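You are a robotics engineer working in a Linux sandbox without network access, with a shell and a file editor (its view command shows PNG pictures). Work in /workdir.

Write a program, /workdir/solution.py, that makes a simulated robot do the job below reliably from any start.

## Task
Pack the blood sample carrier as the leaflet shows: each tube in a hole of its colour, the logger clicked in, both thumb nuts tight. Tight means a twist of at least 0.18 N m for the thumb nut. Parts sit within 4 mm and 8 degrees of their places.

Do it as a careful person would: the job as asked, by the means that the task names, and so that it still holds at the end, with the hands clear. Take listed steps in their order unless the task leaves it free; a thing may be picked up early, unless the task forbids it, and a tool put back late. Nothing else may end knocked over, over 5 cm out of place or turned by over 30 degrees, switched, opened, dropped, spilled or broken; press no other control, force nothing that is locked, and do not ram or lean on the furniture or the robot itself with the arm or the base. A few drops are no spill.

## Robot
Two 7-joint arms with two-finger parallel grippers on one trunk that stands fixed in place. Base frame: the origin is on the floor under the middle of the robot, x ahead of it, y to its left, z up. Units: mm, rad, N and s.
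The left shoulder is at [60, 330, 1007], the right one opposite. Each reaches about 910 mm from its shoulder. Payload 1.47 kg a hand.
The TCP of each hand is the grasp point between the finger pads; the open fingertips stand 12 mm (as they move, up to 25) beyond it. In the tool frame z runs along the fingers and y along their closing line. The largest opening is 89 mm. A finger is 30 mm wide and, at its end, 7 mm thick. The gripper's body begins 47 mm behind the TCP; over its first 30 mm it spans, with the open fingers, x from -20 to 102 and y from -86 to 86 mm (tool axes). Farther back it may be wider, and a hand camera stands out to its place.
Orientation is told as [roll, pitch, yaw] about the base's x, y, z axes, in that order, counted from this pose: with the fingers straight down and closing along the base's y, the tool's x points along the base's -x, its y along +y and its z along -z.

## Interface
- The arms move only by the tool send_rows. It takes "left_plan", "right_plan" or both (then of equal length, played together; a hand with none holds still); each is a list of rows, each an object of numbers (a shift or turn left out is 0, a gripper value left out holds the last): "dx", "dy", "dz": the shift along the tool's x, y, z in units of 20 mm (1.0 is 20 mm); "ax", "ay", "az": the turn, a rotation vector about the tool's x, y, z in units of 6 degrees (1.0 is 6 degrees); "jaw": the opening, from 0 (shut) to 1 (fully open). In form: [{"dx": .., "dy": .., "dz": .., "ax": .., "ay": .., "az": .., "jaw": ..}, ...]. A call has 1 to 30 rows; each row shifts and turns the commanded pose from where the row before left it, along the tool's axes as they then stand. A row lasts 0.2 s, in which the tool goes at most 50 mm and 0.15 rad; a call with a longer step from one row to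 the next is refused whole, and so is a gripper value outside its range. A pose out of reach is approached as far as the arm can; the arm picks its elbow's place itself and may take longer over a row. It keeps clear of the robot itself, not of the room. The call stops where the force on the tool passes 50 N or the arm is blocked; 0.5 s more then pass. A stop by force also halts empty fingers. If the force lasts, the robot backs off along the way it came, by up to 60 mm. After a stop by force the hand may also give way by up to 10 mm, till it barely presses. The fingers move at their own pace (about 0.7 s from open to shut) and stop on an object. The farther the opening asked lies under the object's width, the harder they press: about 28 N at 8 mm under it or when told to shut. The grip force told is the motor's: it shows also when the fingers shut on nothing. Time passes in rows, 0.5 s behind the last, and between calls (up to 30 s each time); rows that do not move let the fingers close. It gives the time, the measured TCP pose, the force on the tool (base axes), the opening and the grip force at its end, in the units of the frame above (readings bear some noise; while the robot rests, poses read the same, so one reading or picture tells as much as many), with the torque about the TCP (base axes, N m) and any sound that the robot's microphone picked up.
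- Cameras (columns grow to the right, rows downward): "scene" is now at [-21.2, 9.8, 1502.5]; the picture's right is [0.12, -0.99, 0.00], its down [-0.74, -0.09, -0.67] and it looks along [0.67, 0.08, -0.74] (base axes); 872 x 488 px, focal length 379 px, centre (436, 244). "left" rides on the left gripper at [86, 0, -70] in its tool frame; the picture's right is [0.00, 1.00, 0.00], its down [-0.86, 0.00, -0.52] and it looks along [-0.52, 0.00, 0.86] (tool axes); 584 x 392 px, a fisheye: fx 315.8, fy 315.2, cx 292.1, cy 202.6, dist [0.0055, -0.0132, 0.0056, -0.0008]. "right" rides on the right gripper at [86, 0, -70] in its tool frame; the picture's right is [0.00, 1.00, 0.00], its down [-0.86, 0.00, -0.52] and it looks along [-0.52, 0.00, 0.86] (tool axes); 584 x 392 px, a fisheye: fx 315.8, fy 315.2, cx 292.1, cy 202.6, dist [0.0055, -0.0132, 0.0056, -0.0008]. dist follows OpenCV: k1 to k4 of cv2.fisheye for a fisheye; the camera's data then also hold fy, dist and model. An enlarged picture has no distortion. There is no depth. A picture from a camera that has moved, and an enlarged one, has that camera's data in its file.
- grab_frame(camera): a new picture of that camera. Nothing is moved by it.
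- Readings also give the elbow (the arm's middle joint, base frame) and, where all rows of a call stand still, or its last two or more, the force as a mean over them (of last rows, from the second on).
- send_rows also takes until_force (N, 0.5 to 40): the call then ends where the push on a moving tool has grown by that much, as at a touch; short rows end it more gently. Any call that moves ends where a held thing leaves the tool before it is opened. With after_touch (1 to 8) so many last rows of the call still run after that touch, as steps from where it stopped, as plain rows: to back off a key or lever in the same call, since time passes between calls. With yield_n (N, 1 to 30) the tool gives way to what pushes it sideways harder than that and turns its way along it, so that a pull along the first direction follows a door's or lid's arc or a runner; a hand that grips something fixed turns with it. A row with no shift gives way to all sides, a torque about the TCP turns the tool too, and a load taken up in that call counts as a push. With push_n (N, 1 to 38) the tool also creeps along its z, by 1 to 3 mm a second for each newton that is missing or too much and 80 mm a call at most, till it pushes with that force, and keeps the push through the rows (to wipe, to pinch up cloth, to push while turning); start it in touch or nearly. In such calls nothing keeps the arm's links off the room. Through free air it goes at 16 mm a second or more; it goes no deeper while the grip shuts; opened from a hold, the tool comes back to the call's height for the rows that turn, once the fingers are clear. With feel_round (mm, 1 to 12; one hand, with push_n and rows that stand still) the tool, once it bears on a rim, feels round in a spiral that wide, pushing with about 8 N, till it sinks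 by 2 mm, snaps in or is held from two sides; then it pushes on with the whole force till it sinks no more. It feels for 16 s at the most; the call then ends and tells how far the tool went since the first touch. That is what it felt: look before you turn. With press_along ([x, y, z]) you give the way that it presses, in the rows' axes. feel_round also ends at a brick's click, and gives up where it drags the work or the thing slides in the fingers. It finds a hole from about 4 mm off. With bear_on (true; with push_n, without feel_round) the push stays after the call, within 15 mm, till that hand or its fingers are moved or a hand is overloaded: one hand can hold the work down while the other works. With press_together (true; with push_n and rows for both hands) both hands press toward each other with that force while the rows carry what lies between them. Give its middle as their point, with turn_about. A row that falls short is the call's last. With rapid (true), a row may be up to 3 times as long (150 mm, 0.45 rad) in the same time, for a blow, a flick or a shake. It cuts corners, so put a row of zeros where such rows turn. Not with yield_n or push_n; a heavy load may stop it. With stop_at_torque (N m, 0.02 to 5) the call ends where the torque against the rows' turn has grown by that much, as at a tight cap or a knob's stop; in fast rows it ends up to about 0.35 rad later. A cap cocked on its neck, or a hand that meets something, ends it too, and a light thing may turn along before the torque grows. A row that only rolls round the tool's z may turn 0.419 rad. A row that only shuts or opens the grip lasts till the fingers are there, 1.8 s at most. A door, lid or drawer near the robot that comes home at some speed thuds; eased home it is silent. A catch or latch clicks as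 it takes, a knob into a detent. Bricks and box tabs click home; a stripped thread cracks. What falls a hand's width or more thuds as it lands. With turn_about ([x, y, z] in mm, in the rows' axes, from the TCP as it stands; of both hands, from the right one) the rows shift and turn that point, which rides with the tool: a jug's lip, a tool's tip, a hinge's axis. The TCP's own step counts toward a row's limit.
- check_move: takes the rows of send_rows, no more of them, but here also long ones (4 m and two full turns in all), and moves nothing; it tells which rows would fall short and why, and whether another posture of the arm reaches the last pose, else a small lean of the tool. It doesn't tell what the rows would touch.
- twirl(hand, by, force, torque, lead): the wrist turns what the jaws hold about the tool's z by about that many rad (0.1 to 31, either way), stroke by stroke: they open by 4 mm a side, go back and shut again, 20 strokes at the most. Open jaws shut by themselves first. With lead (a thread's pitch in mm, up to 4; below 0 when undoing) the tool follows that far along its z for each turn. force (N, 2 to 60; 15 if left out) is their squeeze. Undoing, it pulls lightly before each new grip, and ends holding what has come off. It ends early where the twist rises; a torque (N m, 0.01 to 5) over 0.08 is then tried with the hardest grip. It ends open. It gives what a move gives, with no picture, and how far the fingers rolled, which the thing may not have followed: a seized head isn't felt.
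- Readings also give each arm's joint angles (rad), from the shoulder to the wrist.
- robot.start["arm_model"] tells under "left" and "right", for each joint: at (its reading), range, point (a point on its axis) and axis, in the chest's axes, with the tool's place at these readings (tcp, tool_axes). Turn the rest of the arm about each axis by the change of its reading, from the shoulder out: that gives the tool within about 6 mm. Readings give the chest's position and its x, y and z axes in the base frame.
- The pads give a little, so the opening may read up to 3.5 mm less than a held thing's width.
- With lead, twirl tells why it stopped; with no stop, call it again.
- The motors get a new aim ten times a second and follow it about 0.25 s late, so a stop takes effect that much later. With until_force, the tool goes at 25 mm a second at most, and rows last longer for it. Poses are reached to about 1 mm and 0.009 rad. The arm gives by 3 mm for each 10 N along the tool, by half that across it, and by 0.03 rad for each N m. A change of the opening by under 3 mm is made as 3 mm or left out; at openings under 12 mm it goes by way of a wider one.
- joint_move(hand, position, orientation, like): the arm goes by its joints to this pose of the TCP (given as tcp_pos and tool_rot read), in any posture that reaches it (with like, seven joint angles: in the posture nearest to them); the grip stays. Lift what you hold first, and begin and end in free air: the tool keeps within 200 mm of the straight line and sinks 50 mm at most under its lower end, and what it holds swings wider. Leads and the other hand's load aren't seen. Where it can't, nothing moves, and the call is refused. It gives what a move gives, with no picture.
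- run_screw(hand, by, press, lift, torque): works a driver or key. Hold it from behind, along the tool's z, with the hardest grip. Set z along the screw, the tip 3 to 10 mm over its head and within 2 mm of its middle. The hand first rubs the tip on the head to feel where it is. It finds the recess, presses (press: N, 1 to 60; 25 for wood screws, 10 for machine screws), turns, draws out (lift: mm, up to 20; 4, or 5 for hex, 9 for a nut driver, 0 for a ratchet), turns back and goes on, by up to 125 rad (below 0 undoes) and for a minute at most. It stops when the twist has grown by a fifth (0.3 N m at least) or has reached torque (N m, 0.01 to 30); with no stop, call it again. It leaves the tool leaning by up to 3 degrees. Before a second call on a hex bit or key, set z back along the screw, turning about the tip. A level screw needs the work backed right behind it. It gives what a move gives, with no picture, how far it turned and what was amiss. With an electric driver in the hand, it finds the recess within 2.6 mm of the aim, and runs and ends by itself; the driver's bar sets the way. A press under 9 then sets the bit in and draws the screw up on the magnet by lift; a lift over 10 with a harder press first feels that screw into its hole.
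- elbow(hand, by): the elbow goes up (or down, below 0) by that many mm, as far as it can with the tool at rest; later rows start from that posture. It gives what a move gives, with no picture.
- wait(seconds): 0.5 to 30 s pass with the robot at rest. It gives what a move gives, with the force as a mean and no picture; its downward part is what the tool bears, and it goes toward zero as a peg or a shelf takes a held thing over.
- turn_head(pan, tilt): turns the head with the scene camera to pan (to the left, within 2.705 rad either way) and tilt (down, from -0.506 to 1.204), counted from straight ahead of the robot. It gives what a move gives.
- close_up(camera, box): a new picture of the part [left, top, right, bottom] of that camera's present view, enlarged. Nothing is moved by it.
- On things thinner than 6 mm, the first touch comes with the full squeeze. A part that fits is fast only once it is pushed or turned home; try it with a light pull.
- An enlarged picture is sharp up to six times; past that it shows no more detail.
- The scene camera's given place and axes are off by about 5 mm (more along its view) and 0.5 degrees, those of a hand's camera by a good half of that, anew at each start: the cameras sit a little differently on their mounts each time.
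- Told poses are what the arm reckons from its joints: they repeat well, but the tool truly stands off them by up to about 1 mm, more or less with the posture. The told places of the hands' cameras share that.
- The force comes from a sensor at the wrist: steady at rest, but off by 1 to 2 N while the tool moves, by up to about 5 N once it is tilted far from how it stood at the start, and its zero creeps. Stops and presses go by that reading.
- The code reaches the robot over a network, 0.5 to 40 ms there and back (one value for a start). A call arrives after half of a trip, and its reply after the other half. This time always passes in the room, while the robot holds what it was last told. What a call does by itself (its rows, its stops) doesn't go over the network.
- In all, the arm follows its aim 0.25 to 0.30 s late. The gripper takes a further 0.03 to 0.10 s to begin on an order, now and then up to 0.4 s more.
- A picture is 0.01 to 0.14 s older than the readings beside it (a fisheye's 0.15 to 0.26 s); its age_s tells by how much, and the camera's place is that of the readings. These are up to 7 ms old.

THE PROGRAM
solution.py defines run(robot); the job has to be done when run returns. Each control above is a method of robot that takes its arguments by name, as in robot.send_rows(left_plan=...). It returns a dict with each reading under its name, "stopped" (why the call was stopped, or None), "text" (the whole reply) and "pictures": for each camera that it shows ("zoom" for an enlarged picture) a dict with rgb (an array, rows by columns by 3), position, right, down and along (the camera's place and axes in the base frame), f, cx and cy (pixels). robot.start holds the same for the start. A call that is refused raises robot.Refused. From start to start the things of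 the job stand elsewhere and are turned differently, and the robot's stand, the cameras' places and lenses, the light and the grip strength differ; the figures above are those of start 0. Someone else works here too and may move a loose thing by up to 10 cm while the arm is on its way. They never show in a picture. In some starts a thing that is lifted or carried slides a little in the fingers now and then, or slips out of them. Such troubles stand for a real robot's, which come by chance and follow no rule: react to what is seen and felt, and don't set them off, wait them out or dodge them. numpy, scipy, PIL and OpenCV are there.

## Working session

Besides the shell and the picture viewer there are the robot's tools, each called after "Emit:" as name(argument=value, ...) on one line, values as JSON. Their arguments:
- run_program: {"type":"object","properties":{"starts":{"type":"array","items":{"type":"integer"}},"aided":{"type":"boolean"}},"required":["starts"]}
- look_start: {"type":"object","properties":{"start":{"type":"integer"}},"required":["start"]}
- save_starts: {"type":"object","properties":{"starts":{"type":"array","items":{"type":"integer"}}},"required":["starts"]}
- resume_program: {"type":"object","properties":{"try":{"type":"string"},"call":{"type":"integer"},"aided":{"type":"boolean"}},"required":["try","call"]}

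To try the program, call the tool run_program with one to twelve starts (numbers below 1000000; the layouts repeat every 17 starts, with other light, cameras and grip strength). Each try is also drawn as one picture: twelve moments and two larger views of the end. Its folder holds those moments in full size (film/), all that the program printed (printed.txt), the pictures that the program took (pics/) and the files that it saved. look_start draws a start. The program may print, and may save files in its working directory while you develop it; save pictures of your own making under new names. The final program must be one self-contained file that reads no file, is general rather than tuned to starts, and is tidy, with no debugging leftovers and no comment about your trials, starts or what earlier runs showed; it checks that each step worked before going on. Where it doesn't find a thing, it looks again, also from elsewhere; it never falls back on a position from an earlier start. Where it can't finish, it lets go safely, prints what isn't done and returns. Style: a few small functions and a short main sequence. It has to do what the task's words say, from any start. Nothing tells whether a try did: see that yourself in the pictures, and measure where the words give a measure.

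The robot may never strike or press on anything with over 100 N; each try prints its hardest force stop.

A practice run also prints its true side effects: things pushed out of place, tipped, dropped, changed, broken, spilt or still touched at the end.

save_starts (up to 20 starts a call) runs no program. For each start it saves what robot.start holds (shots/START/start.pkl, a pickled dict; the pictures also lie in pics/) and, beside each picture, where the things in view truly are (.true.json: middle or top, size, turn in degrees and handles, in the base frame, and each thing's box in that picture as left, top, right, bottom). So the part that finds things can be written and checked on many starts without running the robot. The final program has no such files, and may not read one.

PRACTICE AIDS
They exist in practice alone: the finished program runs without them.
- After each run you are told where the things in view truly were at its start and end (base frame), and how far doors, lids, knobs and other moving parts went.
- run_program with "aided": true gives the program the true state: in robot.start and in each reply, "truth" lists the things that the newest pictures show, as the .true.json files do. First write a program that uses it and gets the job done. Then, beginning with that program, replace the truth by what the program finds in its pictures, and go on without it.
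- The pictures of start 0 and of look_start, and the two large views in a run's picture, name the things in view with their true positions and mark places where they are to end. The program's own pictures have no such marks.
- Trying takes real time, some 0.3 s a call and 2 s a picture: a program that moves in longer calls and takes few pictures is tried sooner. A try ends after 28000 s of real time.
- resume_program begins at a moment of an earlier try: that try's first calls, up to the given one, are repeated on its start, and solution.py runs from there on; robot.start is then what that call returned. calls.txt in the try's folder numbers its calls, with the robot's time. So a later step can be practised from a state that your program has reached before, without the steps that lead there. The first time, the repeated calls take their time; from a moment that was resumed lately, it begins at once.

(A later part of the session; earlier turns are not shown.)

```bash
cd /workdir && cat src/a_vision.py
```

```text
"""Pack the blood sample carrier: rack, tubes, cool packs, logger, lid and thumb nuts.

Lengths are in mm, angles in rad, poses are 4 x 4 matrices in the base frame. Things are
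found in the hand cameras by their colour and then fitted by their edges.
"""
from contextlib import suppress
from dataclasses import dataclass, field
from itertools import product

import cv2
import numpy as np
from numpy.linalg import inv, norm
from scipy.ndimage import map_coordinates
from scipy.spatial import cKDTree
from scipy.spatial.transform import Rotation


# ---------------------------------------------------------------- geometry

def frame(x=0.0, y=0.0, z=0.0, yaw=0.0):
    c, s = np.cos(yaw), np.sin(yaw)
    return np.array([[c, -s, 0, x], [s, c, 0, y], [0, 0, 1, z], [0, 0, 0, 1]])


def motion(vector):
    """The pose given by a shift and a rotation vector."""
    pose = frame(*vector[:3])
    pose[:3, :3] = Rotation.from_rotvec(vector[3:6]).as_matrix()
    return pose


def turn_of(pose):
    return Rotation.from_matrix(pose[:3, :3]).as_rotvec()


def moved(pose, points):
    return points @ pose[:3, :3].T + pose[:3, 3]


def raised(pose, by):
    return frame(z=by) @ pose


def at_height(pose, z):
    return raised(pose, z - pose[2, 3])


def tool(heading, lean):
    """Fingers down, the camera towards `heading`, the wrist leaning away from it."""
    return frame(yaw=heading) @ motion([0, 0, 0, 0, -lean, 0]) @ np.diag([1.0, -1, -1, 1])


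def oblong(length, width, *levels, x=0.0, y=0.0, corner=0.0):
    """The outline of a rectangle with round corners, at each of these heights."""
    angles = np.linspace(0, np.pi / 2, 8 if corner else 1)
    return np.array([[x + i * (length / 2 - corner) + corner * np.cos(a + k * np.pi / 2),
                      y + j * (width / 2 - corner) + corner * np.sin(a + k * np.pi / 2), z]
                     for z in levels
                     for k, (i, j) in enumerate(((1, 1), (-1, 1), (-1, -1), (1, -1)))
                     for a in angles])


def disc(radius, *levels, x=0.0, y=0.0):
    return oblong(2 * radius, 2 * radius, *levels, x=x, y=y, corner=radius)


def block(length, width, low, high, radius):
    """The outline of a box whose upper edges are rounded."""
    return np.vstack([oblong(length, width, low, high - radius, corner=radius)]
                     + [oblong(length - 2 * inset, width - 2 * inset, high - sunk, corner=radius - inset + 0.01)
                        for inset, sunk in ((0.3 * radius, 0.3 * radius), (radius, 0))])


def along(line, spacing):
    """Points at about even steps along a line through these points."""
    run = np.r_[0, np.cumsum(norm(np.diff(line, axis=0), axis=1))]
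    steps = np.linspace(0, run[-1], int(run[-1] / spacing) + 2)
    return np.stack([np.interp(steps, run, column) for column in line.T], 1)


def surface(prism):
    """Points all over the sides and the top of a prism."""
    low, high = (along(np.vstack([ring, ring[:1]]), 5) for ring in np.split(prism, 2))
    sides = [low + (high - low) * t for t in np.linspace(0, 1, int(np.ptp(prism[:, 2]) / 7) + 2)]
    top = [high[::2] + (high.mean(0) - high[::2]) * t for t in (0.25, 0.5, 0.75)]
    return np.vstack(sides + top)


# ---------------------------------------------------------------- the things of the job

BENCH = 740.0                       # heights are reckoned so that each hand finds the bench here
BENCH_COLOUR = (150, 135, 112)      # pictures are white-balanced to this
COLOURS = {  # hue, half its range, saturation, brightness; RGB weights that make the colour stand out
    "blue": (220, 16, (0.35, 1), (35, 400), (-1, 0, 1)),
    "cyan": (168, 30, (0.18, 1), (45, 400), (-0.7, 1, -0.3)),
    "orange": (20, 10, (0.48, 1), (65, 400), (1, -0.6, -0.4)),
    "purple": (274, 22, (0.28, 1), (45, 400), (0, -1, 1)),
    "red": (358, 12, (0.42, 1), (60, 400), (1, -1, 0)),
    "yellow": (48, 10, (0.52, 1), (70, 400), (0.5, 0.5, -1)),
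    "green": (127, 26, (0.28, 1), (45, 400), (-1, 1, 0)),
    "white": (0, 180, (0, 0.15), (105, 400), (-0.3, 0, 1)),
    "dark": (0, 180, (0, 0.25), (0, 88), (-0.5, -0.5, 0)),
    "glass": (0, 180, (0, 0.2), (88, 400), (-1, 0, 0.5)),
}
HOLE_COLUMNS = {"purple": -48, "red": -16, "yellow": 16, "green": 48}
HOLE_ROWS = (14, -14)
POCKET, FLOOR, DECK, LEDGE = -22, 12, 32, 26
SLOT_ROW, PACK_SLOTS, POSTS, POST_TOP = 34, (-53, 53), (-94, 94), 126
THREAD_TOP, THREAD_FOOT, PITCH = 117, 111, 1.0
LEAFLET_WIDTH = 430


@dataclass(eq=False)
class Kind:
    name: str
    colour: str                 # the colour it is found by
    blob: np.ndarray            # the part of it that has this colour
    solids: list                # prisms that make it up
    outlines: list              # (points, colour inside) of the edges to fit
    turns: int = 1              # in how many turns about its axis it looks alike
    holds: list = field(default_factory=list)   # ways to grip it: heading, width, depth, shifts, play
    drops: tuple = (0,)         # from how high it may slide into its seat
    base: float = 0             # its height over the bench where it is stored
    tip: float = 0              # for a kind that lies: by how much it must be tipped to stand again

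    def __post_init__(self):
        self.skin = np.vstack([surface(prism) for prism in self.solids])
        self.height = self.skin[:, 2].max()
        self.centre = frame(self.solids[0][:, 0].mean())
        self.about_face = self.centre @ frame(yaw=np.pi) @ inv(self.centre)


def lying_kind(kind, size, hold, tip):
    """A kind that has fallen over towards +x; its origin is on the edge of its foot."""
    box = oblong(*size[:2], 0, size[2], x=size[0] / 2)
    return Kind(kind.name, kind.colour, box, [box], [(box, kind.colour)], holds=[hold], tip=tip)


def tube_kind(colour):
    cap = np.vstack([disc(8, 66, 83), disc(7, 84)])
    return Kind(f"{colour} tube", colour, cap, [disc(8, 66, 84), disc(6.5, 2, 66)], [(cap, colour)],
                12, [(0, 16, 15, (0,), 5)], (0, 8, 17), 6)


CARRIER = Kind(
    "carrier", "blue", oblong(220, 120, 0, DECK),
    [oblong(220, 120, 0, DECK)] + [disc(r, low, high, x=x) for x in POSTS
                                   for r, low, high in ((6, DECK, 108), (3, 108, POST_TOP))],
    [(np.vstack([oblong(220, 120, LEDGE, corner=6), oblong(212, 112, DECK, corner=3)]), "blue"),
     (oblong(147.7, 57.6, DECK, y=POCKET), "dark"), (oblong(27.3, 17.3, DECK, y=SLOT_ROW), "dark")]
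    + [(oblong(65.4, 21.3, DECK, x=x, y=SLOT_ROW), "dark") for x in PACK_SLOTS])
RACK = Kind(
    "rack", "white", oblong(146, 56, 42), [oblong(146, 56, 0, 42)],
    [(disc(12, 42, x=x, y=y), colour) for colour, x in HOLE_COLUMNS.items() for y in HOLE_ROWS],
    1, [(0, 56, 17, (0, -15, 15, -30, 30, -55, 55), 14)])
TUBES = {colour: tube_kind(colour) for colour in HOLE_COLUMNS}
STAND = Kind("tube stand", "dark", oblong(170, 80, 0, 36), [oblong(170, 80, 0, 36)], [], 2)
PACK_BODY = block(64, 20, 0.3, 80, 0.8)
PACK = Kind("cool pack", "cyan", PACK_BODY, [oblong(64, 20, 0, 80), disc(6, 80, 88)], [(PACK_BODY, "cyan")],
            2, [(0, 20, 30, (0, -18, 18), 10), (np.pi / 2, 64, 20, (0, -5, 5), 8)], (0, 8, 14))
LOGGER_BODY = block(26, 16, 0.5, 84, 1.3)
LOGGER = Kind("logger", "orange", LOGGER_BODY, [oblong(26, 16, 0, 84)], [(LOGGER_BODY, "orange")],
              1, [(0, 16, 16, (0,), 8), (np.pi / 2, 26, 15, (0,), 8)], (0, 7, 13))
HANDLE = block(76, 14, 87, 113, 3)
LID = Kind("lid", "blue", HANDLE, [oblong(220, 120, 0, 87), oblong(76, 14, 87, 113)], [(HANDLE, "blue"), (block(220, 120, 0, 87, 1.5), "glass")],
           2, [(0, 14, 22, (0, -15, 15), 14), (np.pi / 2, 76, 21, (0,), 12)])
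NUT = Kind("thumb nut", "dark", disc(14, 4, 18), [disc(14, 0, 18)], [(disc(13.9, 4.5, 18), "dark")],
           12, [(0, 28, 14, (0,), 8)])
LYING = {RACK: lying_kind(RACK, (42, 146, 56), (np.pi / 2, 42, 18, (0, -20, 20), 14), 0.87),
         PACK: lying_kind(PACK, (80, 64, 20), (0, 64, 17, (-20, 20), 12), np.pi / 2),
         LOGGER: lying_kind(LOGGER, (84, 26, 16), (0, 26, 13, (-22, 22), 12), np.pi / 2)}
STOCK = {CARRIER: 1, RACK: 1, LID: 1, LOGGER: 1, PACK: 2, NUT: 2, **dict.fromkeys(TUBES.values(), 2)}


@dataclass(eq=False)
class Thing:
    kind: Kind
    pose: np.ndarray
    score: float = 0.0
    seat: np.ndarray = None     # its pose on the carrier, once it is packed
    faced: bool = False         # whether its front has been told from its back

    def solids(self):
        return [moved(self.pose, prism) for prism in self.kind.solids]

    def points(self):
        return moved(self.pose, self.kind.skin)


# ---------------------------------------------------------------- seeing

class Picture:
    def __init__(self, shot, balance, mount, offset, fingers):
        self.rgb = cv2.GaussianBlur(shot["rgb"].astype(np.float32) * np.float32(balance), (0, 0), 0.8)
        self.hsv = cv2.cvtColor(self.rgb, cv2.COLOR_RGB2HSV)
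        self.focal, self.centre = shot["f"], np.array([shot["cx"], shot["cy"]]) - 0.5
        told = frame(*shot["position"])
        told[:3, :3] = Rotation.from_matrix(np.transpose([shot["right"], shot["down"], shot["along"]])).as_matrix()
        self.camera = frame(*offset) @ told @ mount
        self.fingers = self.cover(fingers) > 0
        self.channels = {}

    def pixels(self, points):
        seen = moved(inv(self.camera), points)
        return seen[:, :2] / np.maximum(seen[:, 2:], 10) * self.focal + self.centre

    def hull(self, points):
        return cv2.convexHull(np.float32(self.pixels(points)))

    def ground(self, pixels, z):
        """Where the rays through these pixels meet the height z."""
        rays = np.insert((pixels - self.centre) / self.focal, 2, 1, axis=-1) @ self.camera[:3, :3].T
        return self.camera[:3, 3] + rays * (z - self.camera[2, 3]) / rays[..., 2:]

    def mask(self, colour):
        hue, spread, saturation, brightness, _ = COLOURS[colour]
        h, s, v = cv2.split(self.hsv)
        return ((abs((h - hue + 180) % 360 - 180) <= spread) & (s >= saturation[0]) & (s <= saturation[1])
                & (v >= brightness[0]) & (v <= brightness[1]) & ~self.fingers)

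    def share(self, colour, points):
        """The share of these points that show in this colour."""
        return map_coordinates(np.float32(self.mask(colour)), self.pixels(points).T[::-1], order=0).mean()

    def blobs(self, colour, hidden=False, thinnest=1):
        mask = np.uint8(self.mask(colour) & ~np.bool_(hidden))
        for operation, size in ((cv2.MORPH_OPEN, thinnest), (cv2.MORPH_CLOSE, 5)):
            mask = cv2.morphologyEx(mask, operation, np.ones((size, size)))
        return [c for c in cv2.findContours(mask, cv2.RETR_LIST, cv2.CHAIN_APPROX_NONE)[0]
                if cv2.contourArea(c, True) < -60]

    def cover(self, solids):
        """For each pixel, the top of the highest of these solids that shows there."""
        tops = np.zeros(self.rgb.shape[:2], np.float32)
        for solid in sorted(solids, key=lambda s: s[:, 2].max()):
            if moved(inv(self.camera), solid)[:, 2].min() > 10:
                cv2.fillConvexPoly(tops, np.int32(self.hull(solid)), float(solid[:, 2].max()))
        return cv2.dilate(tops, np.ones((5, 5)))

    def edges(self, pose, outline, colour, reach, cover):
        """Visible points of an outline, their normals, and the edge found within `reach` pixels of each."""
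        if colour not in self.channels:
            self.channels[colour] = self.rgb @ np.float32(COLOURS[colour][4])
        corners = self.pixels(moved(pose, outline))
        ring = cv2.convexHull(np.float32(corners), returnPoints=False)[:, 0]
        ring = np.r_[ring, ring[0]]
        sides = np.diff(corners[ring], axis=0)
        run = np.r_[0, np.cumsum(norm(sides, axis=1))]
        steps = np.arange(1, min(run[-1], 8000), 4)
        points = np.stack([np.interp(steps, run, column) for column in outline[ring].T], 1)
        normals = (sides[:, ::-1] * (1, -1) / np.diff(run)[:, None])[np.searchsorted(run, steps) - 1]
        placed = moved(pose, points)
        pixels = self.pixels(placed)
        hidden = map_coordinates(cover + 1e4 * self.fingers, pixels.T[::-1], order=0, cval=1e4) > placed[:, 2] + 2
        points, normals, pixels = points[~hidden], normals[~hidden], pixels[~hidden]
        offsets = np.arange(-reach - 2, reach + 2.1, 0.5)
        grid = pixels[:, None] + offsets[:, None] * normals[:, None]
        profile = map_coordinates(self.channels[colour], [grid[..., 1], grid[..., 0]], order=1, mode="nearest")
        slope, offsets = (profile[:, :-4] - profile[:, 4:]) / 2, offsets[3:-3]
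        peaks = slope[:, 1:-1] * (slope[:, 1:-1] > np.maximum(np.maximum(slope[:, :-2], slope[:, 2:]), 1.5))
        best = np.argmax(peaks * np.exp(-0.5 * (offsets / reach) ** 2), axis=1)
        before, peak, after = (slope[np.arange(len(best)), best + k] for k in range(3))
        offset = offsets[best] + 0.25 * (before - after) / np.where(peaks.any(1), before - 2 * peak + after, np.nan)
        return points, normals, pixels + offset[:, None] * normals, len(steps)


ON_BENCH = (30, 30, 0.01, 1e-4, 1e-4, 0.3)      # how far a fit may shift and turn a thing


def fit(pictures, pose, outlines, slack=ON_BENCH, others=(), pivot=None, reaches=(10, 5, 3, 2)):
    """Fit a thing's pose to its edges; six more figures in `slack` also fit the camera on its mount.

    Gives the pose, the share of the visible outline that lies on an edge, the share of the
    outline that is visible, and the camera's correction.
    """
    pivot = pose if pivot is None else pivot
    covers = [picture.cover(others) for picture in pictures]
    slack, size = np.array(slack), len(slack)

    def placed(x):
        return pivot @ motion(x) @ inv(pivot) @ pose

    def apparent(picture, x):
        return picture.camera @ inv(picture.camera @ motion(x[6:])) @ placed(x) if size > 6 else placed(x)

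    def misfit(x):
        return np.concatenate([((p.pixels(moved(apparent(p, x), points)) - found) * normals).sum(1)
                               for p, (points, normals, found) in zip(pictures, seen)])

    x = np.zeros(size)
    for reach in reaches:
        edges = [[p.edges(apparent(p, x), *outline, reach, cover) for outline in outlines]
                 for p, cover in zip(pictures, covers)]
        seen = [[np.vstack([e[k] for e in found]) for k in range(3)] for found in edges]
        error = misfit(x)
        good = np.isfinite(error)
        slopes = np.stack([(misfit(x + step) - error)[good] / 1e-5 for step in 1e-5 * np.eye(size)], 1)
        step = np.zeros(size)
        for scale in np.geomspace(reach, max(0.4, reach / 5), 8):
            weighted = slopes.T / (1 + ((error[good] + slopes @ step) / scale) ** 2)
            step = -np.linalg.solve(weighted @ slopes + np.diag(slack ** -2.0), weighted @ error[good] + x / slack ** 2)
        x = x + step
    support = np.sum(abs(misfit(x)) < 1.3) / max(len(error), 12)
    visible = len(error) / max(sum(e[3] for found in edges for e in found), 1)
    return placed(x), support, visible, motion(x[6:]) if size > 6 else None


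def overlay(picture, blob, kind, pose):
    """Slide a thing over the bench till it covers the blob; gives their overlap and that pose."""
    def middle(hull):
        m = cv2.moments(hull)
        return picture.ground(np.array([m["m10"], m["m01"]]) / max(m["m00"], 1), centre[2])

    centre = moved(pose, kind.blob).mean(0)
    pose = frame(*(middle(blob) - centre)) @ pose
    pose = frame(*(middle(blob) - middle(picture.hull(moved(pose, kind.blob))))) @ pose
    hull = picture.hull(moved(pose, kind.blob))
    common = cv2.intersectConvexConvex(blob, hull)[0]
    return common / (cv2.contourArea(blob) + cv2.contourArea(hull) - common), pose


def spot(picture, kind, others=()):
    """All things of this kind that stand on the bench in the picture."""
    things = []
    for blob in picture.blobs(kind.colour):
        blob = cv2.convexHull(np.float32(blob))
        yaws = np.arange(0, np.pi, np.pi / 18) if kind.turns <= 2 else [0]
        overlap, pose = max((overlay(picture, blob, kind, frame(z=BENCH + kind.base, yaw=yaw)) for yaw in yaws), key=lambda m: m[0])
        if overlap > 0.62:
            fits = [fit([picture], guess, kind.outlines, others=others)
                    for guess in [pose] + [pose @ kind.about_face] * (kind.turns == 1)]
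            pose, support, visible, _ = max(fits, key=lambda f: f[1])
            if support > 0.5 and visible > 0.5:
                things.append(Thing(kind, pose, overlap * support * visible))
    return things
```

```bash
cd /workdir && cat src/b_arm.py
```

```text
# ---------------------------------------------------------------- the arms

class Trouble(Exception):
    """A step did not go as planned."""


FAR_VIEW, NEAR_VIEW = [142, 0, 442, 300], [110, 10, 474, 374]
CAMERA, CAMERA_TILT = np.array([86, 0, -70]), 0.543
FULL_STRETCH = 640


def fingertip(opening):
    """How far the fingertips stand beyond the TCP."""
    return 25 - max(opening - 15, 0) ** 2 / 420


def hand_boxes(opening):
    """Lower and upper corners of the boxes that hold the hand's half on the tool's +y side."""
    tip, inner = fingertip(opening), opening / 2
    ys, zs = np.linspace((inner + 14, tip - 37), (56 + 0.35 * opening, -32 - 0.35 * opening), 4).T
    boxes = np.array([
        [-15, 15, inner, inner + 7, tip - 40, tip],                         # pad
        [-9, 9, inner, inner + 13.5, tip - 45, tip - 8],                    # back of the finger
        *([-x, x, inner, y, -80, z] for x, y, z in zip((14, 12, 7), ys[1:], zs)),   # slanting links
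        [-22, 28, 0, 52, -80, -47], [-38, 38, 0, 52, -160, -80],            # body
        [-55, 0, 0, 16, -117, -79],                                         # box on its back
        [0, 108, 0, 20, -110, -60], [-55, 55, 0, 55, -310, -160]])          # camera, wrist
    return boxes[:, ::2], boxes[:, 1::2]


def lowest(pose, opening):
    """The height of the hand's lowest point."""
    low, high = hand_boxes(opening)
    up = pose[2, :3] * (1, np.sign(pose[2, 1]) * -1, 1)
    return pose[2, 3] + np.minimum(low * up, high * up).sum(1).min()


def clearance(pose, opening, points):
    """The gap between the hand and these points, counted up to 20 mm."""
    points = moved(inv(pose), points)
    points[:, 1] = abs(points[:, 1])
    points = points[(points[:, 1] < 105) & (points[:, 0] > -75) & (points[:, 0] < 130) & (points[:, 2] < 45)]
    low, high = hand_boxes(opening)
    gaps = np.maximum(np.maximum(low[:, None] - points, points - high[:, None]), 0)
    return np.sqrt((gaps ** 2).sum(2).min(initial=400))


class Arm:
    def __init__(self, robot, name):
        self.robot, self.name, self.side = robot, name, 1 if name == "left" else -1
        self.shoulder = np.add(robot.start["chest position"], (60, 330 * self.side, 0))
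        self.reading, self.sounds = robot.start, ""
        self.mount, self.offset, self.balance = np.eye(4), np.zeros(3), None    # calibration
        self.aim = self.pose()                  # the pose last commanded
        self.load = np.zeros((0, 3))            # points of the held thing, in the tool's frame
        self.keep_off = np.zeros((0, 3))        # points at the back that no path may come near
        self.rest = frame(570, 500 * self.side, 1100) @ tool(0, 0.2)

    def read(self, key):
        return self.reading[f"{self.name}_{key}"]

    def pose(self):
        pose = frame(*self.read("tcp_pos"))
        pose[:3, :3] = Rotation.from_euler("xyz", self.read("tool_rot")).as_matrix() @ np.diag([-1, 1, -1])
        return frame(*self.offset) @ pose

    def to_wrist(self, pose):
        return pose[:3, 3] - 246.9 * pose[:3, 2] - self.shoulder

    def stretch(self, pose):
        """How far upper arm and forearm have to span for this pose."""
        span = self.to_wrist(pose)
        axial = span @ pose[:3, 2]
        return np.hypot(axial, np.sqrt(span @ span - axial ** 2) - 76)

    def bearing(self, pose):
        """The direction of the arm, and how far the hand is twisted from it."""
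        x, y, _ = self.to_wrist(pose)
        arm = np.arctan2(y, x)
        return arm, (np.arctan2(pose[0, 1], -pose[1, 1]) - arm + np.pi) % (2 * np.pi) - np.pi

    def strain(self, pose):
        """How awkward a pose is: far out, close in, too flat or with a twisted wrist."""
        stretch, twist = self.stretch(pose), abs(self.bearing(pose)[1])
        if stretch > FULL_STRETCH or twist > 2.5 or pose[2, 2] > -0.49:
            return np.inf
        return (max(stretch - 610, 0) + max(430 - norm(self.to_wrist(pose)[:2]), 0)) / 25 + 0.3 * twist ** 2

    def in_reach(self, pose):
        """The pose, drawn towards the shoulder as far as is needed."""
        inward = (self.shoulder - pose[:3, 3])[:2]
        for _ in range(300):
            if self.stretch(pose) > FULL_STRETCH + 3:
                pose = frame(*inward / norm(inward)) @ pose
        return pose

    def off_back(self, pose):
        """The pose, drawn back as far as is needed to keep hand and load off the leaflet."""
        for _ in range(12):
            near = len(self.load) and len(self.keep_off) and cKDTree(self.keep_off).query(
                moved(pose, self.load), distance_upper_bound=12)[0].min() < 12
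            if near or clearance(pose, 89, self.keep_off) < 12:
                pose = frame(x=-5) @ pose
        return pose

    def path(self, start, end, step):
        """Poses on the way, turning the wrist the way round that keeps it off its stops."""
        first, last = sum(self.bearing(start)), sum(self.bearing(end))
        tilt = turn_of(inv(frame(yaw=-first) @ start) @ frame(yaw=-last) @ end)
        shift = end[:3, 3] - start[:3, 3]
        count = int(np.ceil(max(norm(shift) / step, (abs(last - first) + norm(tilt)) / 0.14, 1e-3)))
        poses = [frame(*(start[:3, 3] + t * shift), t * (last - first)) @ frame(*-start[:3, 3]) @ start
                 @ motion([0, 0, 0, *(t * tilt)]) for t in np.arange(1, count + 1) / count]
        swing = abs(last - first) > 0.3
        return [self.in_reach(self.off_back(pose) if swing and 2 < k < count - 3 else pose)
                for k, pose in enumerate(poses)]

    def call(self, control, **arguments):
        try:
            self.reading = getattr(self.robot, control)(**arguments)
        except self.robot.Refused as refusal:
            self.aim = self.pose()
            raise Trouble(str(refusal)) from refusal
        self.sounds += str(self.reading.get("heard", ""))

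    def send(self, poses, jaw=None, **guards):
        """Play one row for each pose; tells whether an asked-for touch or twist ended them."""
        rows = []
        for pose in poses:
            step = inv(self.aim) @ pose
            shift, turn = step[:3, 3].round(1), np.degrees(turn_of(step)).round(2)     # the rows' resolution
            rows.append(dict(zip(("dx", "dy", "dz", "ax", "ay", "az"), map(float, [*shift / 20, *turn / 6]))))
            self.aim = self.aim @ motion([*shift, *np.radians(turn)])
        if jaw is not None:
            rows[0]["jaw"] = float(np.clip(jaw / 89, 0, 1))
        self.call("send_rows", **{f"{self.name}_plan": rows}, **guards)
        stopped = self.reading["stopped"] or ""
        if "as far along" in stopped and "until_force" in guards:
            self.aim = at_height(self.aim, self.pose()[2, 3])
        elif stopped or "out of reach" in self.reading["text"] or "feel_round" in guards:
            self.aim = self.pose()
            if not (guards and "asked" in stopped or "feel_round" in guards):
                raise Trouble(stopped or f"the {self.name} arm cannot reach there")
        return bool(stopped)

    def go(self, *goals, step=32, pause=0, jaw=None, **guards):
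        poses = [self.aim]
        for goal in goals:
            poses += self.path(poses[-1], goal, step)
        poses = poses[1:] + pause * poses[-1:]
        return any(self.send(poses[k:k + 30], jaw, **guards) for k in range(0, len(poses), 30))

    def home_in(self, pose, heights, point=np.eye(4)):
        """Come down over a pose, correcting by the readings; gives the aim that truly brings the point there."""
        aim = pose
        for height in heights:
            if self.go(raised(aim, height), step=8, pause=1, until_force=5):
                break
            aim = frame(*0.6 * ((raised(pose, height) - self.pose()) @ point)[:3, 3]) @ aim
        return aim

    def jaw(self, opening):
        self.go(pause=2, jaw=opening)
        return self.read("width")

    def unfold(self):
        """Into the rest pose, in a posture that leaves the wrist free to turn both ways."""
        with suppress(Trouble):
            self.go(frame(*np.subtract((450, 450 * self.side, 1100), self.aim[:3, 3])) @ self.aim)
        angles = Rotation.from_matrix(self.rest[:3, :3] @ np.diag([-1, 1, -1])).as_euler("xyz")
        self.call("joint_move", hand=self.name, position=self.rest[:3, 3].tolist(),
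                  orientation=angles.tolist(), like=[0, 0.3, 0, 1.6, 0, 1.2, 0])
        self.aim = frame(*self.offset) @ self.rest

    def look(self, box):
        """A picture with the arm at rest."""
        self.go(pause=2)
        lag = inv(self.aim) @ self.pose()
        if norm(lag[:3, 3]) > 2.5 or norm(turn_of(lag)) > 0.015:
            self.aim = self.pose()
        shot = self.robot.close_up(camera=self.name, box=box)["pictures"]["zoom"]
        if self.balance is None:
            self.balance = BENCH_COLOUR / np.median(shot["rgb"][100:440].reshape(-1, 3), axis=0)
        low, high = hand_boxes(self.read("width"))
        fingers = [moved(self.pose(), np.array(list(product(*zip(a, b)))) * (1, side, 1))
                   for a, b in zip(low[:5], high[:5]) for side in (1, -1)]
        return Picture(shot, self.balance, self.mount, self.offset, fingers)

    def viewpoint(self, target, distance, attitude):
        """The pose from which the target shows above the fingers."""
        sight = np.array([-np.sin(CAMERA_TILT - 0.2), 0, np.cos(CAMERA_TILT - 0.2)])
        return frame(*target) @ attitude @ frame(*(-distance * sight - CAMERA))


# ---------------------------------------------------------------- choosing grips

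@dataclass(eq=False)
class Grip:
    pose: np.ndarray            # the hand's pose on the thing
    width: float
    opening: float              # before gripping and after letting go
    cost: float


def grips(kind):
    """All ways to hold a thing from above, with the hand leaning about its closing line."""
    found = []
    for (heading, width, depth, shifts, play), lean in product(kind.holds, np.radians(np.arange(-30, 56, 5))):
        for shift, flip in product(shifts, (0, np.pi) if kind.turns == 1 else (0,)):
            top = 80 if kind is PACK else kind.height
            cover = depth - 15 * abs(np.sin(lean))
            tip = kind.centre @ frame(yaw=heading + flip) @ frame(shift + cover / 2 * np.tan(lean), 0, top - cover)
            cost = (lean / 0.5) ** 2 * (3 if lean < 0 else 1) + (shift / 25) ** 2
            found.append(Grip(tip @ tool(0, lean) @ frame(z=-fingertip(width)), width, width + play, cost))
    return found


def stance(arm, kind, grip, pose, points, ceiling, drops=(0,)):
    """The best way to be at a thing with this grip: (cost, the thing's pose so turned, drop), or None."""
    options = []
    for turn, drop in product(range(kind.turns), drops):
        turned = pose @ frame(yaw=2 * np.pi * turn / kind.turns)
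        strain = max(arm.strain(place @ grip.pose) for place in (raised(turned, drop), at_height(turned, ceiling)))
        if strain < np.inf and lowest(turned @ grip.pose, grip.width) > BENCH + 2:
            options.append((strain + drop / 10, turned, drop))
    best = None
    for cost, turned, drop in sorted(options, key=lambda option: option[0]):
        if best is None or cost + 0.4 < best[0]:
            gap = clearance(raised(turned, drop) @ grip.pose, grip.opening, points)
            if gap > 2 and (best is None or cost + 8 / gap < best[0]):
                best = (cost + 8 / gap, turned, drop)
    return best
```

```bash
cd /workdir && sed -n 1,330p src/c_job.py
```

```text
# ---------------------------------------------------------------- the bench

def leaflet_points(pictures):
    """Points all over the leaflet, which leans back from a straight foot and runs out of the pictures' top."""
    lids, foot = [solid for p in pictures for lid in spot(p, LID) for solid in lid.solids()], []
    for picture in pictures:
        for blob in picture.blobs("white", picture.cover(lids) > 0, 3):
            if blob[:, 0, 1].min() < 3 and cv2.contourArea(blob) > 1200:
                rim = picture.ground(blob[:, 0], BENCH)
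                lanes = np.round(rim[:, 1] / 12)
                foot += [rim[lanes == lane][rim[lanes == lane, 0].argmin()] for lane in np.unique(lanes)]
    if len(foot) < 12:
        return np.zeros((0, 3))
    x, y, _ = np.transpose(foot)
    on_line = max((abs(x - x[k] - slope * (y - y[k])) < 5 for k in range(len(x)) for slope in np.arange(-0.6, 0.6, 0.02)),
                  key=np.sum)
    line, margin = np.polyfit(y[on_line], x[on_line], 1), max(LEAFLET_WIDTH - np.ptp(y[on_line]), 10)
    return np.array([(np.polyval(line, lane) + 0.2 * z, lane, BENCH + z) for z in range(0, 300, 12)
                     for lane in np.arange(y[on_line].min() - margin, y[on_line].max() + margin, 12)])


def apart(a, b):
    return norm(a[:2, 3] - b[:2, 3])


def inside(points, position):
    """How far a position lies inside the ground plan of these points."""
    return cv2.pointPolygonTest(cv2.convexHull(np.float32(points[:, :2])), position[:2].tolist(), True)


class Bench:
    """What is known of the things on the bench, and the looking that keeps it true."""

    def __init__(self, robot):
        self.arms = [Arm(robot, "left"), Arm(robot, "right")]
        self.things, self.carrier, self.carrying = [], None, None
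        self.lost = {}          # by name, where the last thing that was lost from sight had stood
        self.views = []         # pictures of the carrier, taken since the present step met trouble
        self.leaflet, self.extent = np.zeros((0, 3)), np.zeros((0, 3))

    def loose(self, kind):
        return [t for t in self.things if t.kind is kind and t.seat is None]

    def missing(self, kind):
        return STOCK[kind] - sum(t.kind.name == kind.name for t in self.things)

    def forget(self, thing):
        self.things.remove(thing)
        self.lost[thing.kind.name] = thing.pose

    def solids(self, *but):
        """The solids that hide what is behind them."""
        return [solid for t in self.things if t not in but for solid in t.solids()[t.kind is LID:]]

    def points(self, *but):
        return np.vstack([t.points() for t in self.things if t not in but] + [self.leaflet])

    def ceiling(self):
        """The height at which things are carried over all the others."""
        return max([BENCH + POST_TOP] + [solid[:, 2].max() for solid in self.solids()]) + 10

    def rise(self, arm):
        arm.go(raised(arm.aim, max(self.ceiling() - lowest(arm.aim, arm.read("width")), 0)))

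    def park(self, arm):
        if not np.allclose(arm.aim, arm.rest, atol=5):
            self.rise(arm)
            arm.go(arm.rest)

    def travel(self, arm, *goals, **options):
        """Move one arm over the things, with the other one out of its way."""
        self.park(self.arms[arm is self.arms[0]])
        self.rise(arm)
        if abs(arm.read("joint angles")[2]) > 1.5:
            log("unfold", np.array(arm.read("joint angles")))
            arm.unfold()
        arm.go(*goals, **options)

    def is_free(self, thing):
        """Whether a thing seen could truly stand there: not in the leaflet, not in another thing."""
        beside = self.leaflet[abs(self.leaflet[:, 1] - thing.pose[1, 3]) < 12]
        return beside[:, 0].min(initial=np.inf) > thing.pose[0, 3] and not any(
            inside(other.solids()[0], thing.pose[:3, 3]) > -5
            for other in self.things if other.kind is not STAND or not thing.kind.base)

    def fallen(self, picture, kind):
        """Things of this kind that lie in the picture; the foot is the end nearer to where one stood."""
        things = spot(picture, LYING[kind], self.solids()) if kind in LYING and kind.name in self.lost else []
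        for thing in things:
            thing.pose = min(thing.pose, thing.pose @ thing.kind.about_face, key=lambda p: apart(p, self.lost[kind.name]))
        return [thing for thing in things if thing.score > 0.4]

    def take_stock(self, pictures):
        """Forget the things that have gone from their places, and take in those newly seen."""
        for thing in [t for t in self.things if t.seat is None and t.kind not in (STAND, CARRIER)]:
            fits = [fit([picture], thing.pose, thing.kind.outlines, others=self.solids(thing)) for picture in pictures]
            if max((support for _, support, visible, _ in fits if visible > 0.6), default=1) < 0.4:
                log("gone", thing.kind.name, thing.pose)
                self.forget(thing)
        for kind in filter(self.missing, STOCK):
            seen = [t for picture in pictures for t in spot(picture, kind) + self.fallen(picture, kind)]
            for thing in sorted(seen, key=lambda t: -t.score):
                log("  candidate", kind.name, thing.kind.tip, thing.score, thing.pose) if self.lost else 0
                if self.missing(kind) and self.is_free(thing):
                    log("found", kind.name, thing.kind.tip, thing.score, thing.pose)
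                    self.things.append(thing)

    def survey(self, lanes=(400, 135), x=590):
        """Look over the whole bench, each hand over its own half."""
        pictures = []
        for arm, y in product(self.arms, lanes):
            self.travel(arm, frame(x, y * arm.side, 1160) @ tool(0, 0.36), jaw=89)
            pictures.append(arm.look(FAR_VIEW))
        if not len(self.leaflet):
            self.leaflet = leaflet_points(pictures)
            for arm in self.arms:
                arm.keep_off = self.leaflet
        self.take_stock(pictures)
        for picture in pictures: log("survey", pic=picture, draw=[(t.pose, t.kind) for t in self.things])
        self.extent = np.vstack([self.extent] + [t.solids()[0] for t in self.things])
        tubes = np.array([t.pose[:2, 3] for t in self.things if t.kind.base and t.seat is None])
        if len(tubes) == 8:
            x, y = np.linalg.svd(tubes - tubes.mean(0))[2][0]
            self.things = [t for t in self.things if t.kind is not STAND]
            self.things.append(Thing(STAND, frame(*tubes.mean(0), BENCH, np.arctan2(y, x))))

    def find(self, *kinds):
        """Looks over the bench, then from other places, till all things of these kinds are known."""
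        for view in (((400, 135), 590), ((520, 280, 20), 640), ((280, 0), 500)):
            if any(map(self.missing, kinds)):
                self.survey(*view)
        found = self.loose(LYING.get(kinds[0])) or self.loose(kinds[0])
        if not found:
            raise Trouble(f"no {kinds[0].name} found")
        return found

    def set_carrier(self, pose):
        self.carrier.pose = pose
        for thing in self.things:
            if thing.seat is not None:
                thing.pose = pose @ thing.seat

    def view_carrier(self, arm, *attitudes):
        """A picture of the carrier for each heading, lean and roll of the hand."""
        pictures = []
        for heading, lean, roll in attitudes:
            attitude = tool(heading - 0.3 * arm.side, lean) @ frame(yaw=roll)
            self.travel(arm, arm.viewpoint(self.carrier.pose[:3, 3] + (0, 0, DECK), self.distance(), attitude), jaw=89)
            pictures.append(arm.look(FAR_VIEW))
        return pictures

    def distance(self):
        return 330 + self.ceiling() - (BENCH + POST_TOP + 10)

    def review(self):
        """Find the carrier anew; once the lid is on, it is told by the lid."""
        top = next((t for t in self.things if t.kind is LID and t.seat is not None), self.carrier)
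        self.views = self.view_carrier(self.arms[int(top.pose[1, 3] < 0)], (-0.5, 0.4, 0), (0.5, 0.4, 0))
        pose, support, _, _ = fit(self.views, top.pose, top.kind.outlines, others=self.solids(self.carrier, top) * (top is self.carrier),
                                  reaches=(20, 12, 8, 5, 3, 2))
        for picture in self.views: log("review", support, pose, top.pose, pic=picture, draw=[(pose, top.kind)])
        if support > 0.55:
            return self.set_carrier(pose @ inv(top.pose) @ self.carrier.pose)
        found = [t for picture in self.views for t in spot(picture, CARRIER)]
        if not found:
            raise Trouble("the carrier does not show")
        self.set_carrier(max(found, key=lambda t: t.score).pose)

    def calibrate(self, arm, first):
        """Find how the hand's camera truly sits, from several views of the carrier that both arms then agree on."""
        pictures = self.view_carrier(arm, (0, 0.5, 0), (-0.6, 0.5, -1.3), (0, 0.8, 0), (0.6, 0.5, 1.3))
        pose, support, _, mount = fit(pictures, self.carrier.pose, CARRIER.outlines,
                                      (30, 30, 0.2, 1e-4, 1e-4, 0.3, 5, 5, 5, 0.02, 0.02, 0.02),
                                      self.solids(self.carrier), reaches=(20, 12, 8, 5, 3, 2))
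        log("calibrated", arm.name, support, mount[:3, 3], turn_of(mount), pose)
        if support < 0.6:
            raise Trouble("the carrier does not show clearly")
        if first:
            self.set_carrier(at_height(pose, BENCH))
        offset = (self.carrier.pose - pose)[:3, 3]
        arm.mount, arm.offset, arm.aim = arm.mount @ mount, arm.offset + offset, frame(*offset) @ arm.aim

    def face(self, logger):
        """Find out on which side the logger has its display."""
        views = []
        for arm, side, askew, (flip, lean) in product(self.arms, (1, -1), (0, 0.4, -0.4, 0.8, -0.8), ((0, 0.9), (np.pi, -0.25))):
            x, y = side * logger.pose[:2, 1]
            view = arm.viewpoint(logger.pose[:3, 3] + (0, 0, 70), 280, tool(np.arctan2(y, x) + askew + flip, lean))
            if clearance(view, 89, self.leaflet) > 15:
                views.append((arm.strain(view) + abs(askew), arm, view, side))
        for _, arm, view, side in sorted(views, key=lambda v: v[0])[:3]:
            self.travel(arm, view)
            picture = arm.look(FAR_VIEW)
            pose, support, _, _ = fit([picture], logger.pose, LOGGER.outlines, others=self.solids(logger))
            display, body = (picture.share("orange", moved(pose, np.array(list(product(range(-7, 8), [-8 * side], zs)))))
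                             for zs in (range(69, 77), range(56, 63)))
            log("face", support, display, body, pic=picture, draw=[(pose, LOGGER)])
            if support > 0.6 and body > 0.8:
                logger.pose, logger.faced = pose @ frame(yaw=np.pi * ((display < 0.5) != (side > 0))), True
                return
        self.forget(logger)
        raise Trouble("the logger's display does not show")


# ---------------------------------------------------------------- planning moves

@dataclass(eq=False)
class Move:
    cost: float
    arm: Arm
    grip: Grip
    thing: Thing
    start: np.ndarray           # the thing's poses, turned so that the grip fits them
    goal: np.ndarray
    drop: float
    held: np.ndarray = None     # its pose in the hand


def stances(bench, kind, pose, points, ways, drops=(0,)):
    """Those of the ways (arm, grip) that work at this pose, each with its stance."""
    points, ceiling = points[norm(points[:, :2] - pose[:2, 3], axis=1) < 350], bench.ceiling()
    found = {way: stance(way[0], kind, way[1], pose, points, ceiling, drops) for way in ways}
    return {way: found[way] for way in found if found[way]}


def best_move(thing, starts, ends):
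    return min((Move(way[1].cost + starts[way][0] + cost, *way, thing, starts[way][1], goal, drop)
                for way, (cost, goal, drop) in ends.items() if way in starts), key=lambda move: move.cost, default=None)


def direct(bench, thing, goal, points):
    """The best move that brings the thing to the goal in one grip, or None."""
    starts = stances(bench, thing.kind, thing.pose, points, product(bench.arms, grips(thing.kind)))
    return best_move(thing, starts, stances(bench, thing.kind, goal, points, starts, thing.kind.drops))


def free_spots(bench, thing, goal, points, tip=0.0):
    """Poses on the bench that keep the thing, tipped by this much, clear of these points; the handiest first."""
    kind, tree, spots = thing.kind, cKDTree(points[:, :2]), []
    for x, y, yaw in product(range(520, 760, 20), range(-400, 401, 20), np.arange(0, 2 * np.pi / kind.turns, np.pi / 4)):
        pose = frame(x, y, BENCH, yaw) @ motion([0, 0, 0, 0, -tip, 0])
        room = tree.query(moved(pose, kind.skin[::7])[:, :2])[0].min()
        if room > 18 and inside(bench.extent, (pose @ kind.centre)[:3, 3]) > 14:
            spots.append((1500 / room + apart(pose, goal) / 10 + apart(pose, thing.pose) / 20 + x / 10, pose))
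    return [pose for _, pose in sorted(spots, key=lambda s: s[0])[:80]]


def detour(bench, thing, goal, later):
    """The best move to a free spot from which the goal can be reached, then among the points `later`."""
    kind, points = thing.kind, bench.points(thing)
    ways = list(product(bench.arms, grips(kind)))
    starts, ends = stances(bench, kind, thing.pose, points, ways), stances(bench, kind, goal, later, ways, kind.drops)
    options = []
    for rank, pose in enumerate(free_spots(bench, thing, goal, np.vstack([points, later]))):
        move = best_move(thing, starts, stances(bench, kind, pose, points, starts)) if len(options) < 12 else None
        if move and (onward := best_move(thing, stances(bench, kind, pose, later, ends), ends)):
            options.append((move.cost + onward.cost + rank / 10, move))
    if not options:
        raise Trouble(f"no hand can bring the {kind.name} to its place")
    return min(options, key=lambda option: option[0])[1]


# ---------------------------------------------------------------- moving things

def pick(bench, move):
    """Look at the thing from close by, grip it and lift it."""
    arm, grip, thing, kind, pose = move.arm, move.grip, move.thing, move.thing.kind, move.start
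    log("==", kind.name, arm.name, move.cost, "width", grip.width, "lean", np.degrees(np.arccos(-grip.pose[2, 2])), "drop", move.drop, np.array(arm.read("joint angles")))
    hand = pose @ grip.pose
    bench.travel(arm, raised(hand, bench.ceiling() - lowest(hand, grip.opening)), jaw=grip.opening + 10)
    for close in (False, True):
        if close and arm.go(raised(hand, min(45, arm.aim[2, 3] - hand[2, 3])), until_force=5):
            raise Trouble(f"the hand met something over the {kind.name}")
        picture = arm.look(NEAR_VIEW)
        pose, support, visible, _ = fit([picture], pose, kind.outlines, (*ON_BENCH[:5], 0.3 if kind.turns <= 2 else 1e-5),
                                        bench.solids(thing), reaches=(20, 10, 5, 3, 2))
        log("  at", kind.name, support, visible, pose, pic=picture, draw=[(pose, kind)])
        if support < 0.4:
            bench.forget(thing)
            raise Trouble(f"the {kind.name} is not where it was")
        shift, thing.pose, hand = apart(pose @ grip.pose, hand), pose, pose @ grip.pose
        if shift > 10:
            raise Trouble(f"the {kind.name} has moved")
    move.start = pose
    arm.go(raised(hand, 40), jaw=grip.opening)
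    if arm.go(arm.home_in(hand, (36, 33)), step=5, until_force=5):
        raise Trouble(f"the fingers met something at the {kind.name}")
    held = inv(arm.pose()) @ pose
    width = arm.jaw(grip.width - 10)
    log("  gripped", width, arm.read("grip_force"), held @ grip.pose)
    bench.forget(thing)
    if abs(width - grip.width) > 3.5:
        arm.jaw(grip.opening)
        raise Trouble(f"the {kind.name} is not in the grip")
    move.held = frame(y=-(held @ grip.pose)[1, 3]) @ held
    bench.carrying, arm.load = move, moved(held, kind.skin[::7])
    arm.go(raised(hand, 45), step=10)
    arm.go(at_height(pose, bench.ceiling()) @ grip.pose)


def measure(bench, arm, kind, held):
    """From one picture: the carrier's pose, and the pose of the held thing in the hand."""
    picture, hand = arm.look(NEAR_VIEW), arm.pose()
    pose, support, visible, _ = fit([picture], hand @ held, kind.outlines, (1, 0.3, 1, 0.003, 0.02, 0.01), pivot=hand,
                                    reaches=(20, 10, 5, 3, 2))
    hiding = bench.solids(bench.carrier) + Thing(kind, pose).solids()[kind is LID:]
    carrier, csupport, cvisible, _ = fit([picture], bench.carrier.pose, CARRIER.outlines, (3, 3, 0.1, 1e-4, 1e-4, 0.03), hiding)
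    log("  held", support, visible, inv(hand) @ pose @ inv(held), "carrier", csupport, cvisible, carrier,
        pic=picture, draw=[(pose, kind), (carrier, CARRIER)])
    if csupport < (0.2 if kind is NUT else 0.45):
        raise Trouble("the carrier is not where it was")
    if csupport > 0.85 and kind not in (LID, NUT):
        bench.set_carrier(at_height(carrier, BENCH))
    return inv(hand) @ pose if support > 0.5 else held


def lower(arm, held, goal, entry, drop, feel=False):
    """Lower the held thing to its goal, gently where it enters its hole; tells whether it got there."""
    def gap():
        log("    gap", (arm.pose() @ held)[:3, 3] - goal[:3, 3], turn_of(arm.pose() @ held @ inv(goal)), arm.read("ft_force"))
        return (arm.pose() @ held)[2, 3] - goal[2, 3]

    if arm.go(raised(goal, entry + 10) @ inv(held), step=5, until_force=5):
        return False
    aim = arm.home_in(goal @ inv(held), (entry + 7, entry + 4, entry + 2), held)
    arm.go(raised(aim, entry - 4), step=1.5, until_force=4)
    if entry:
        arm.go(raised(aim, drop or -2), step=3 if gap() < entry - 2.5 else 1, until_force=6)
```

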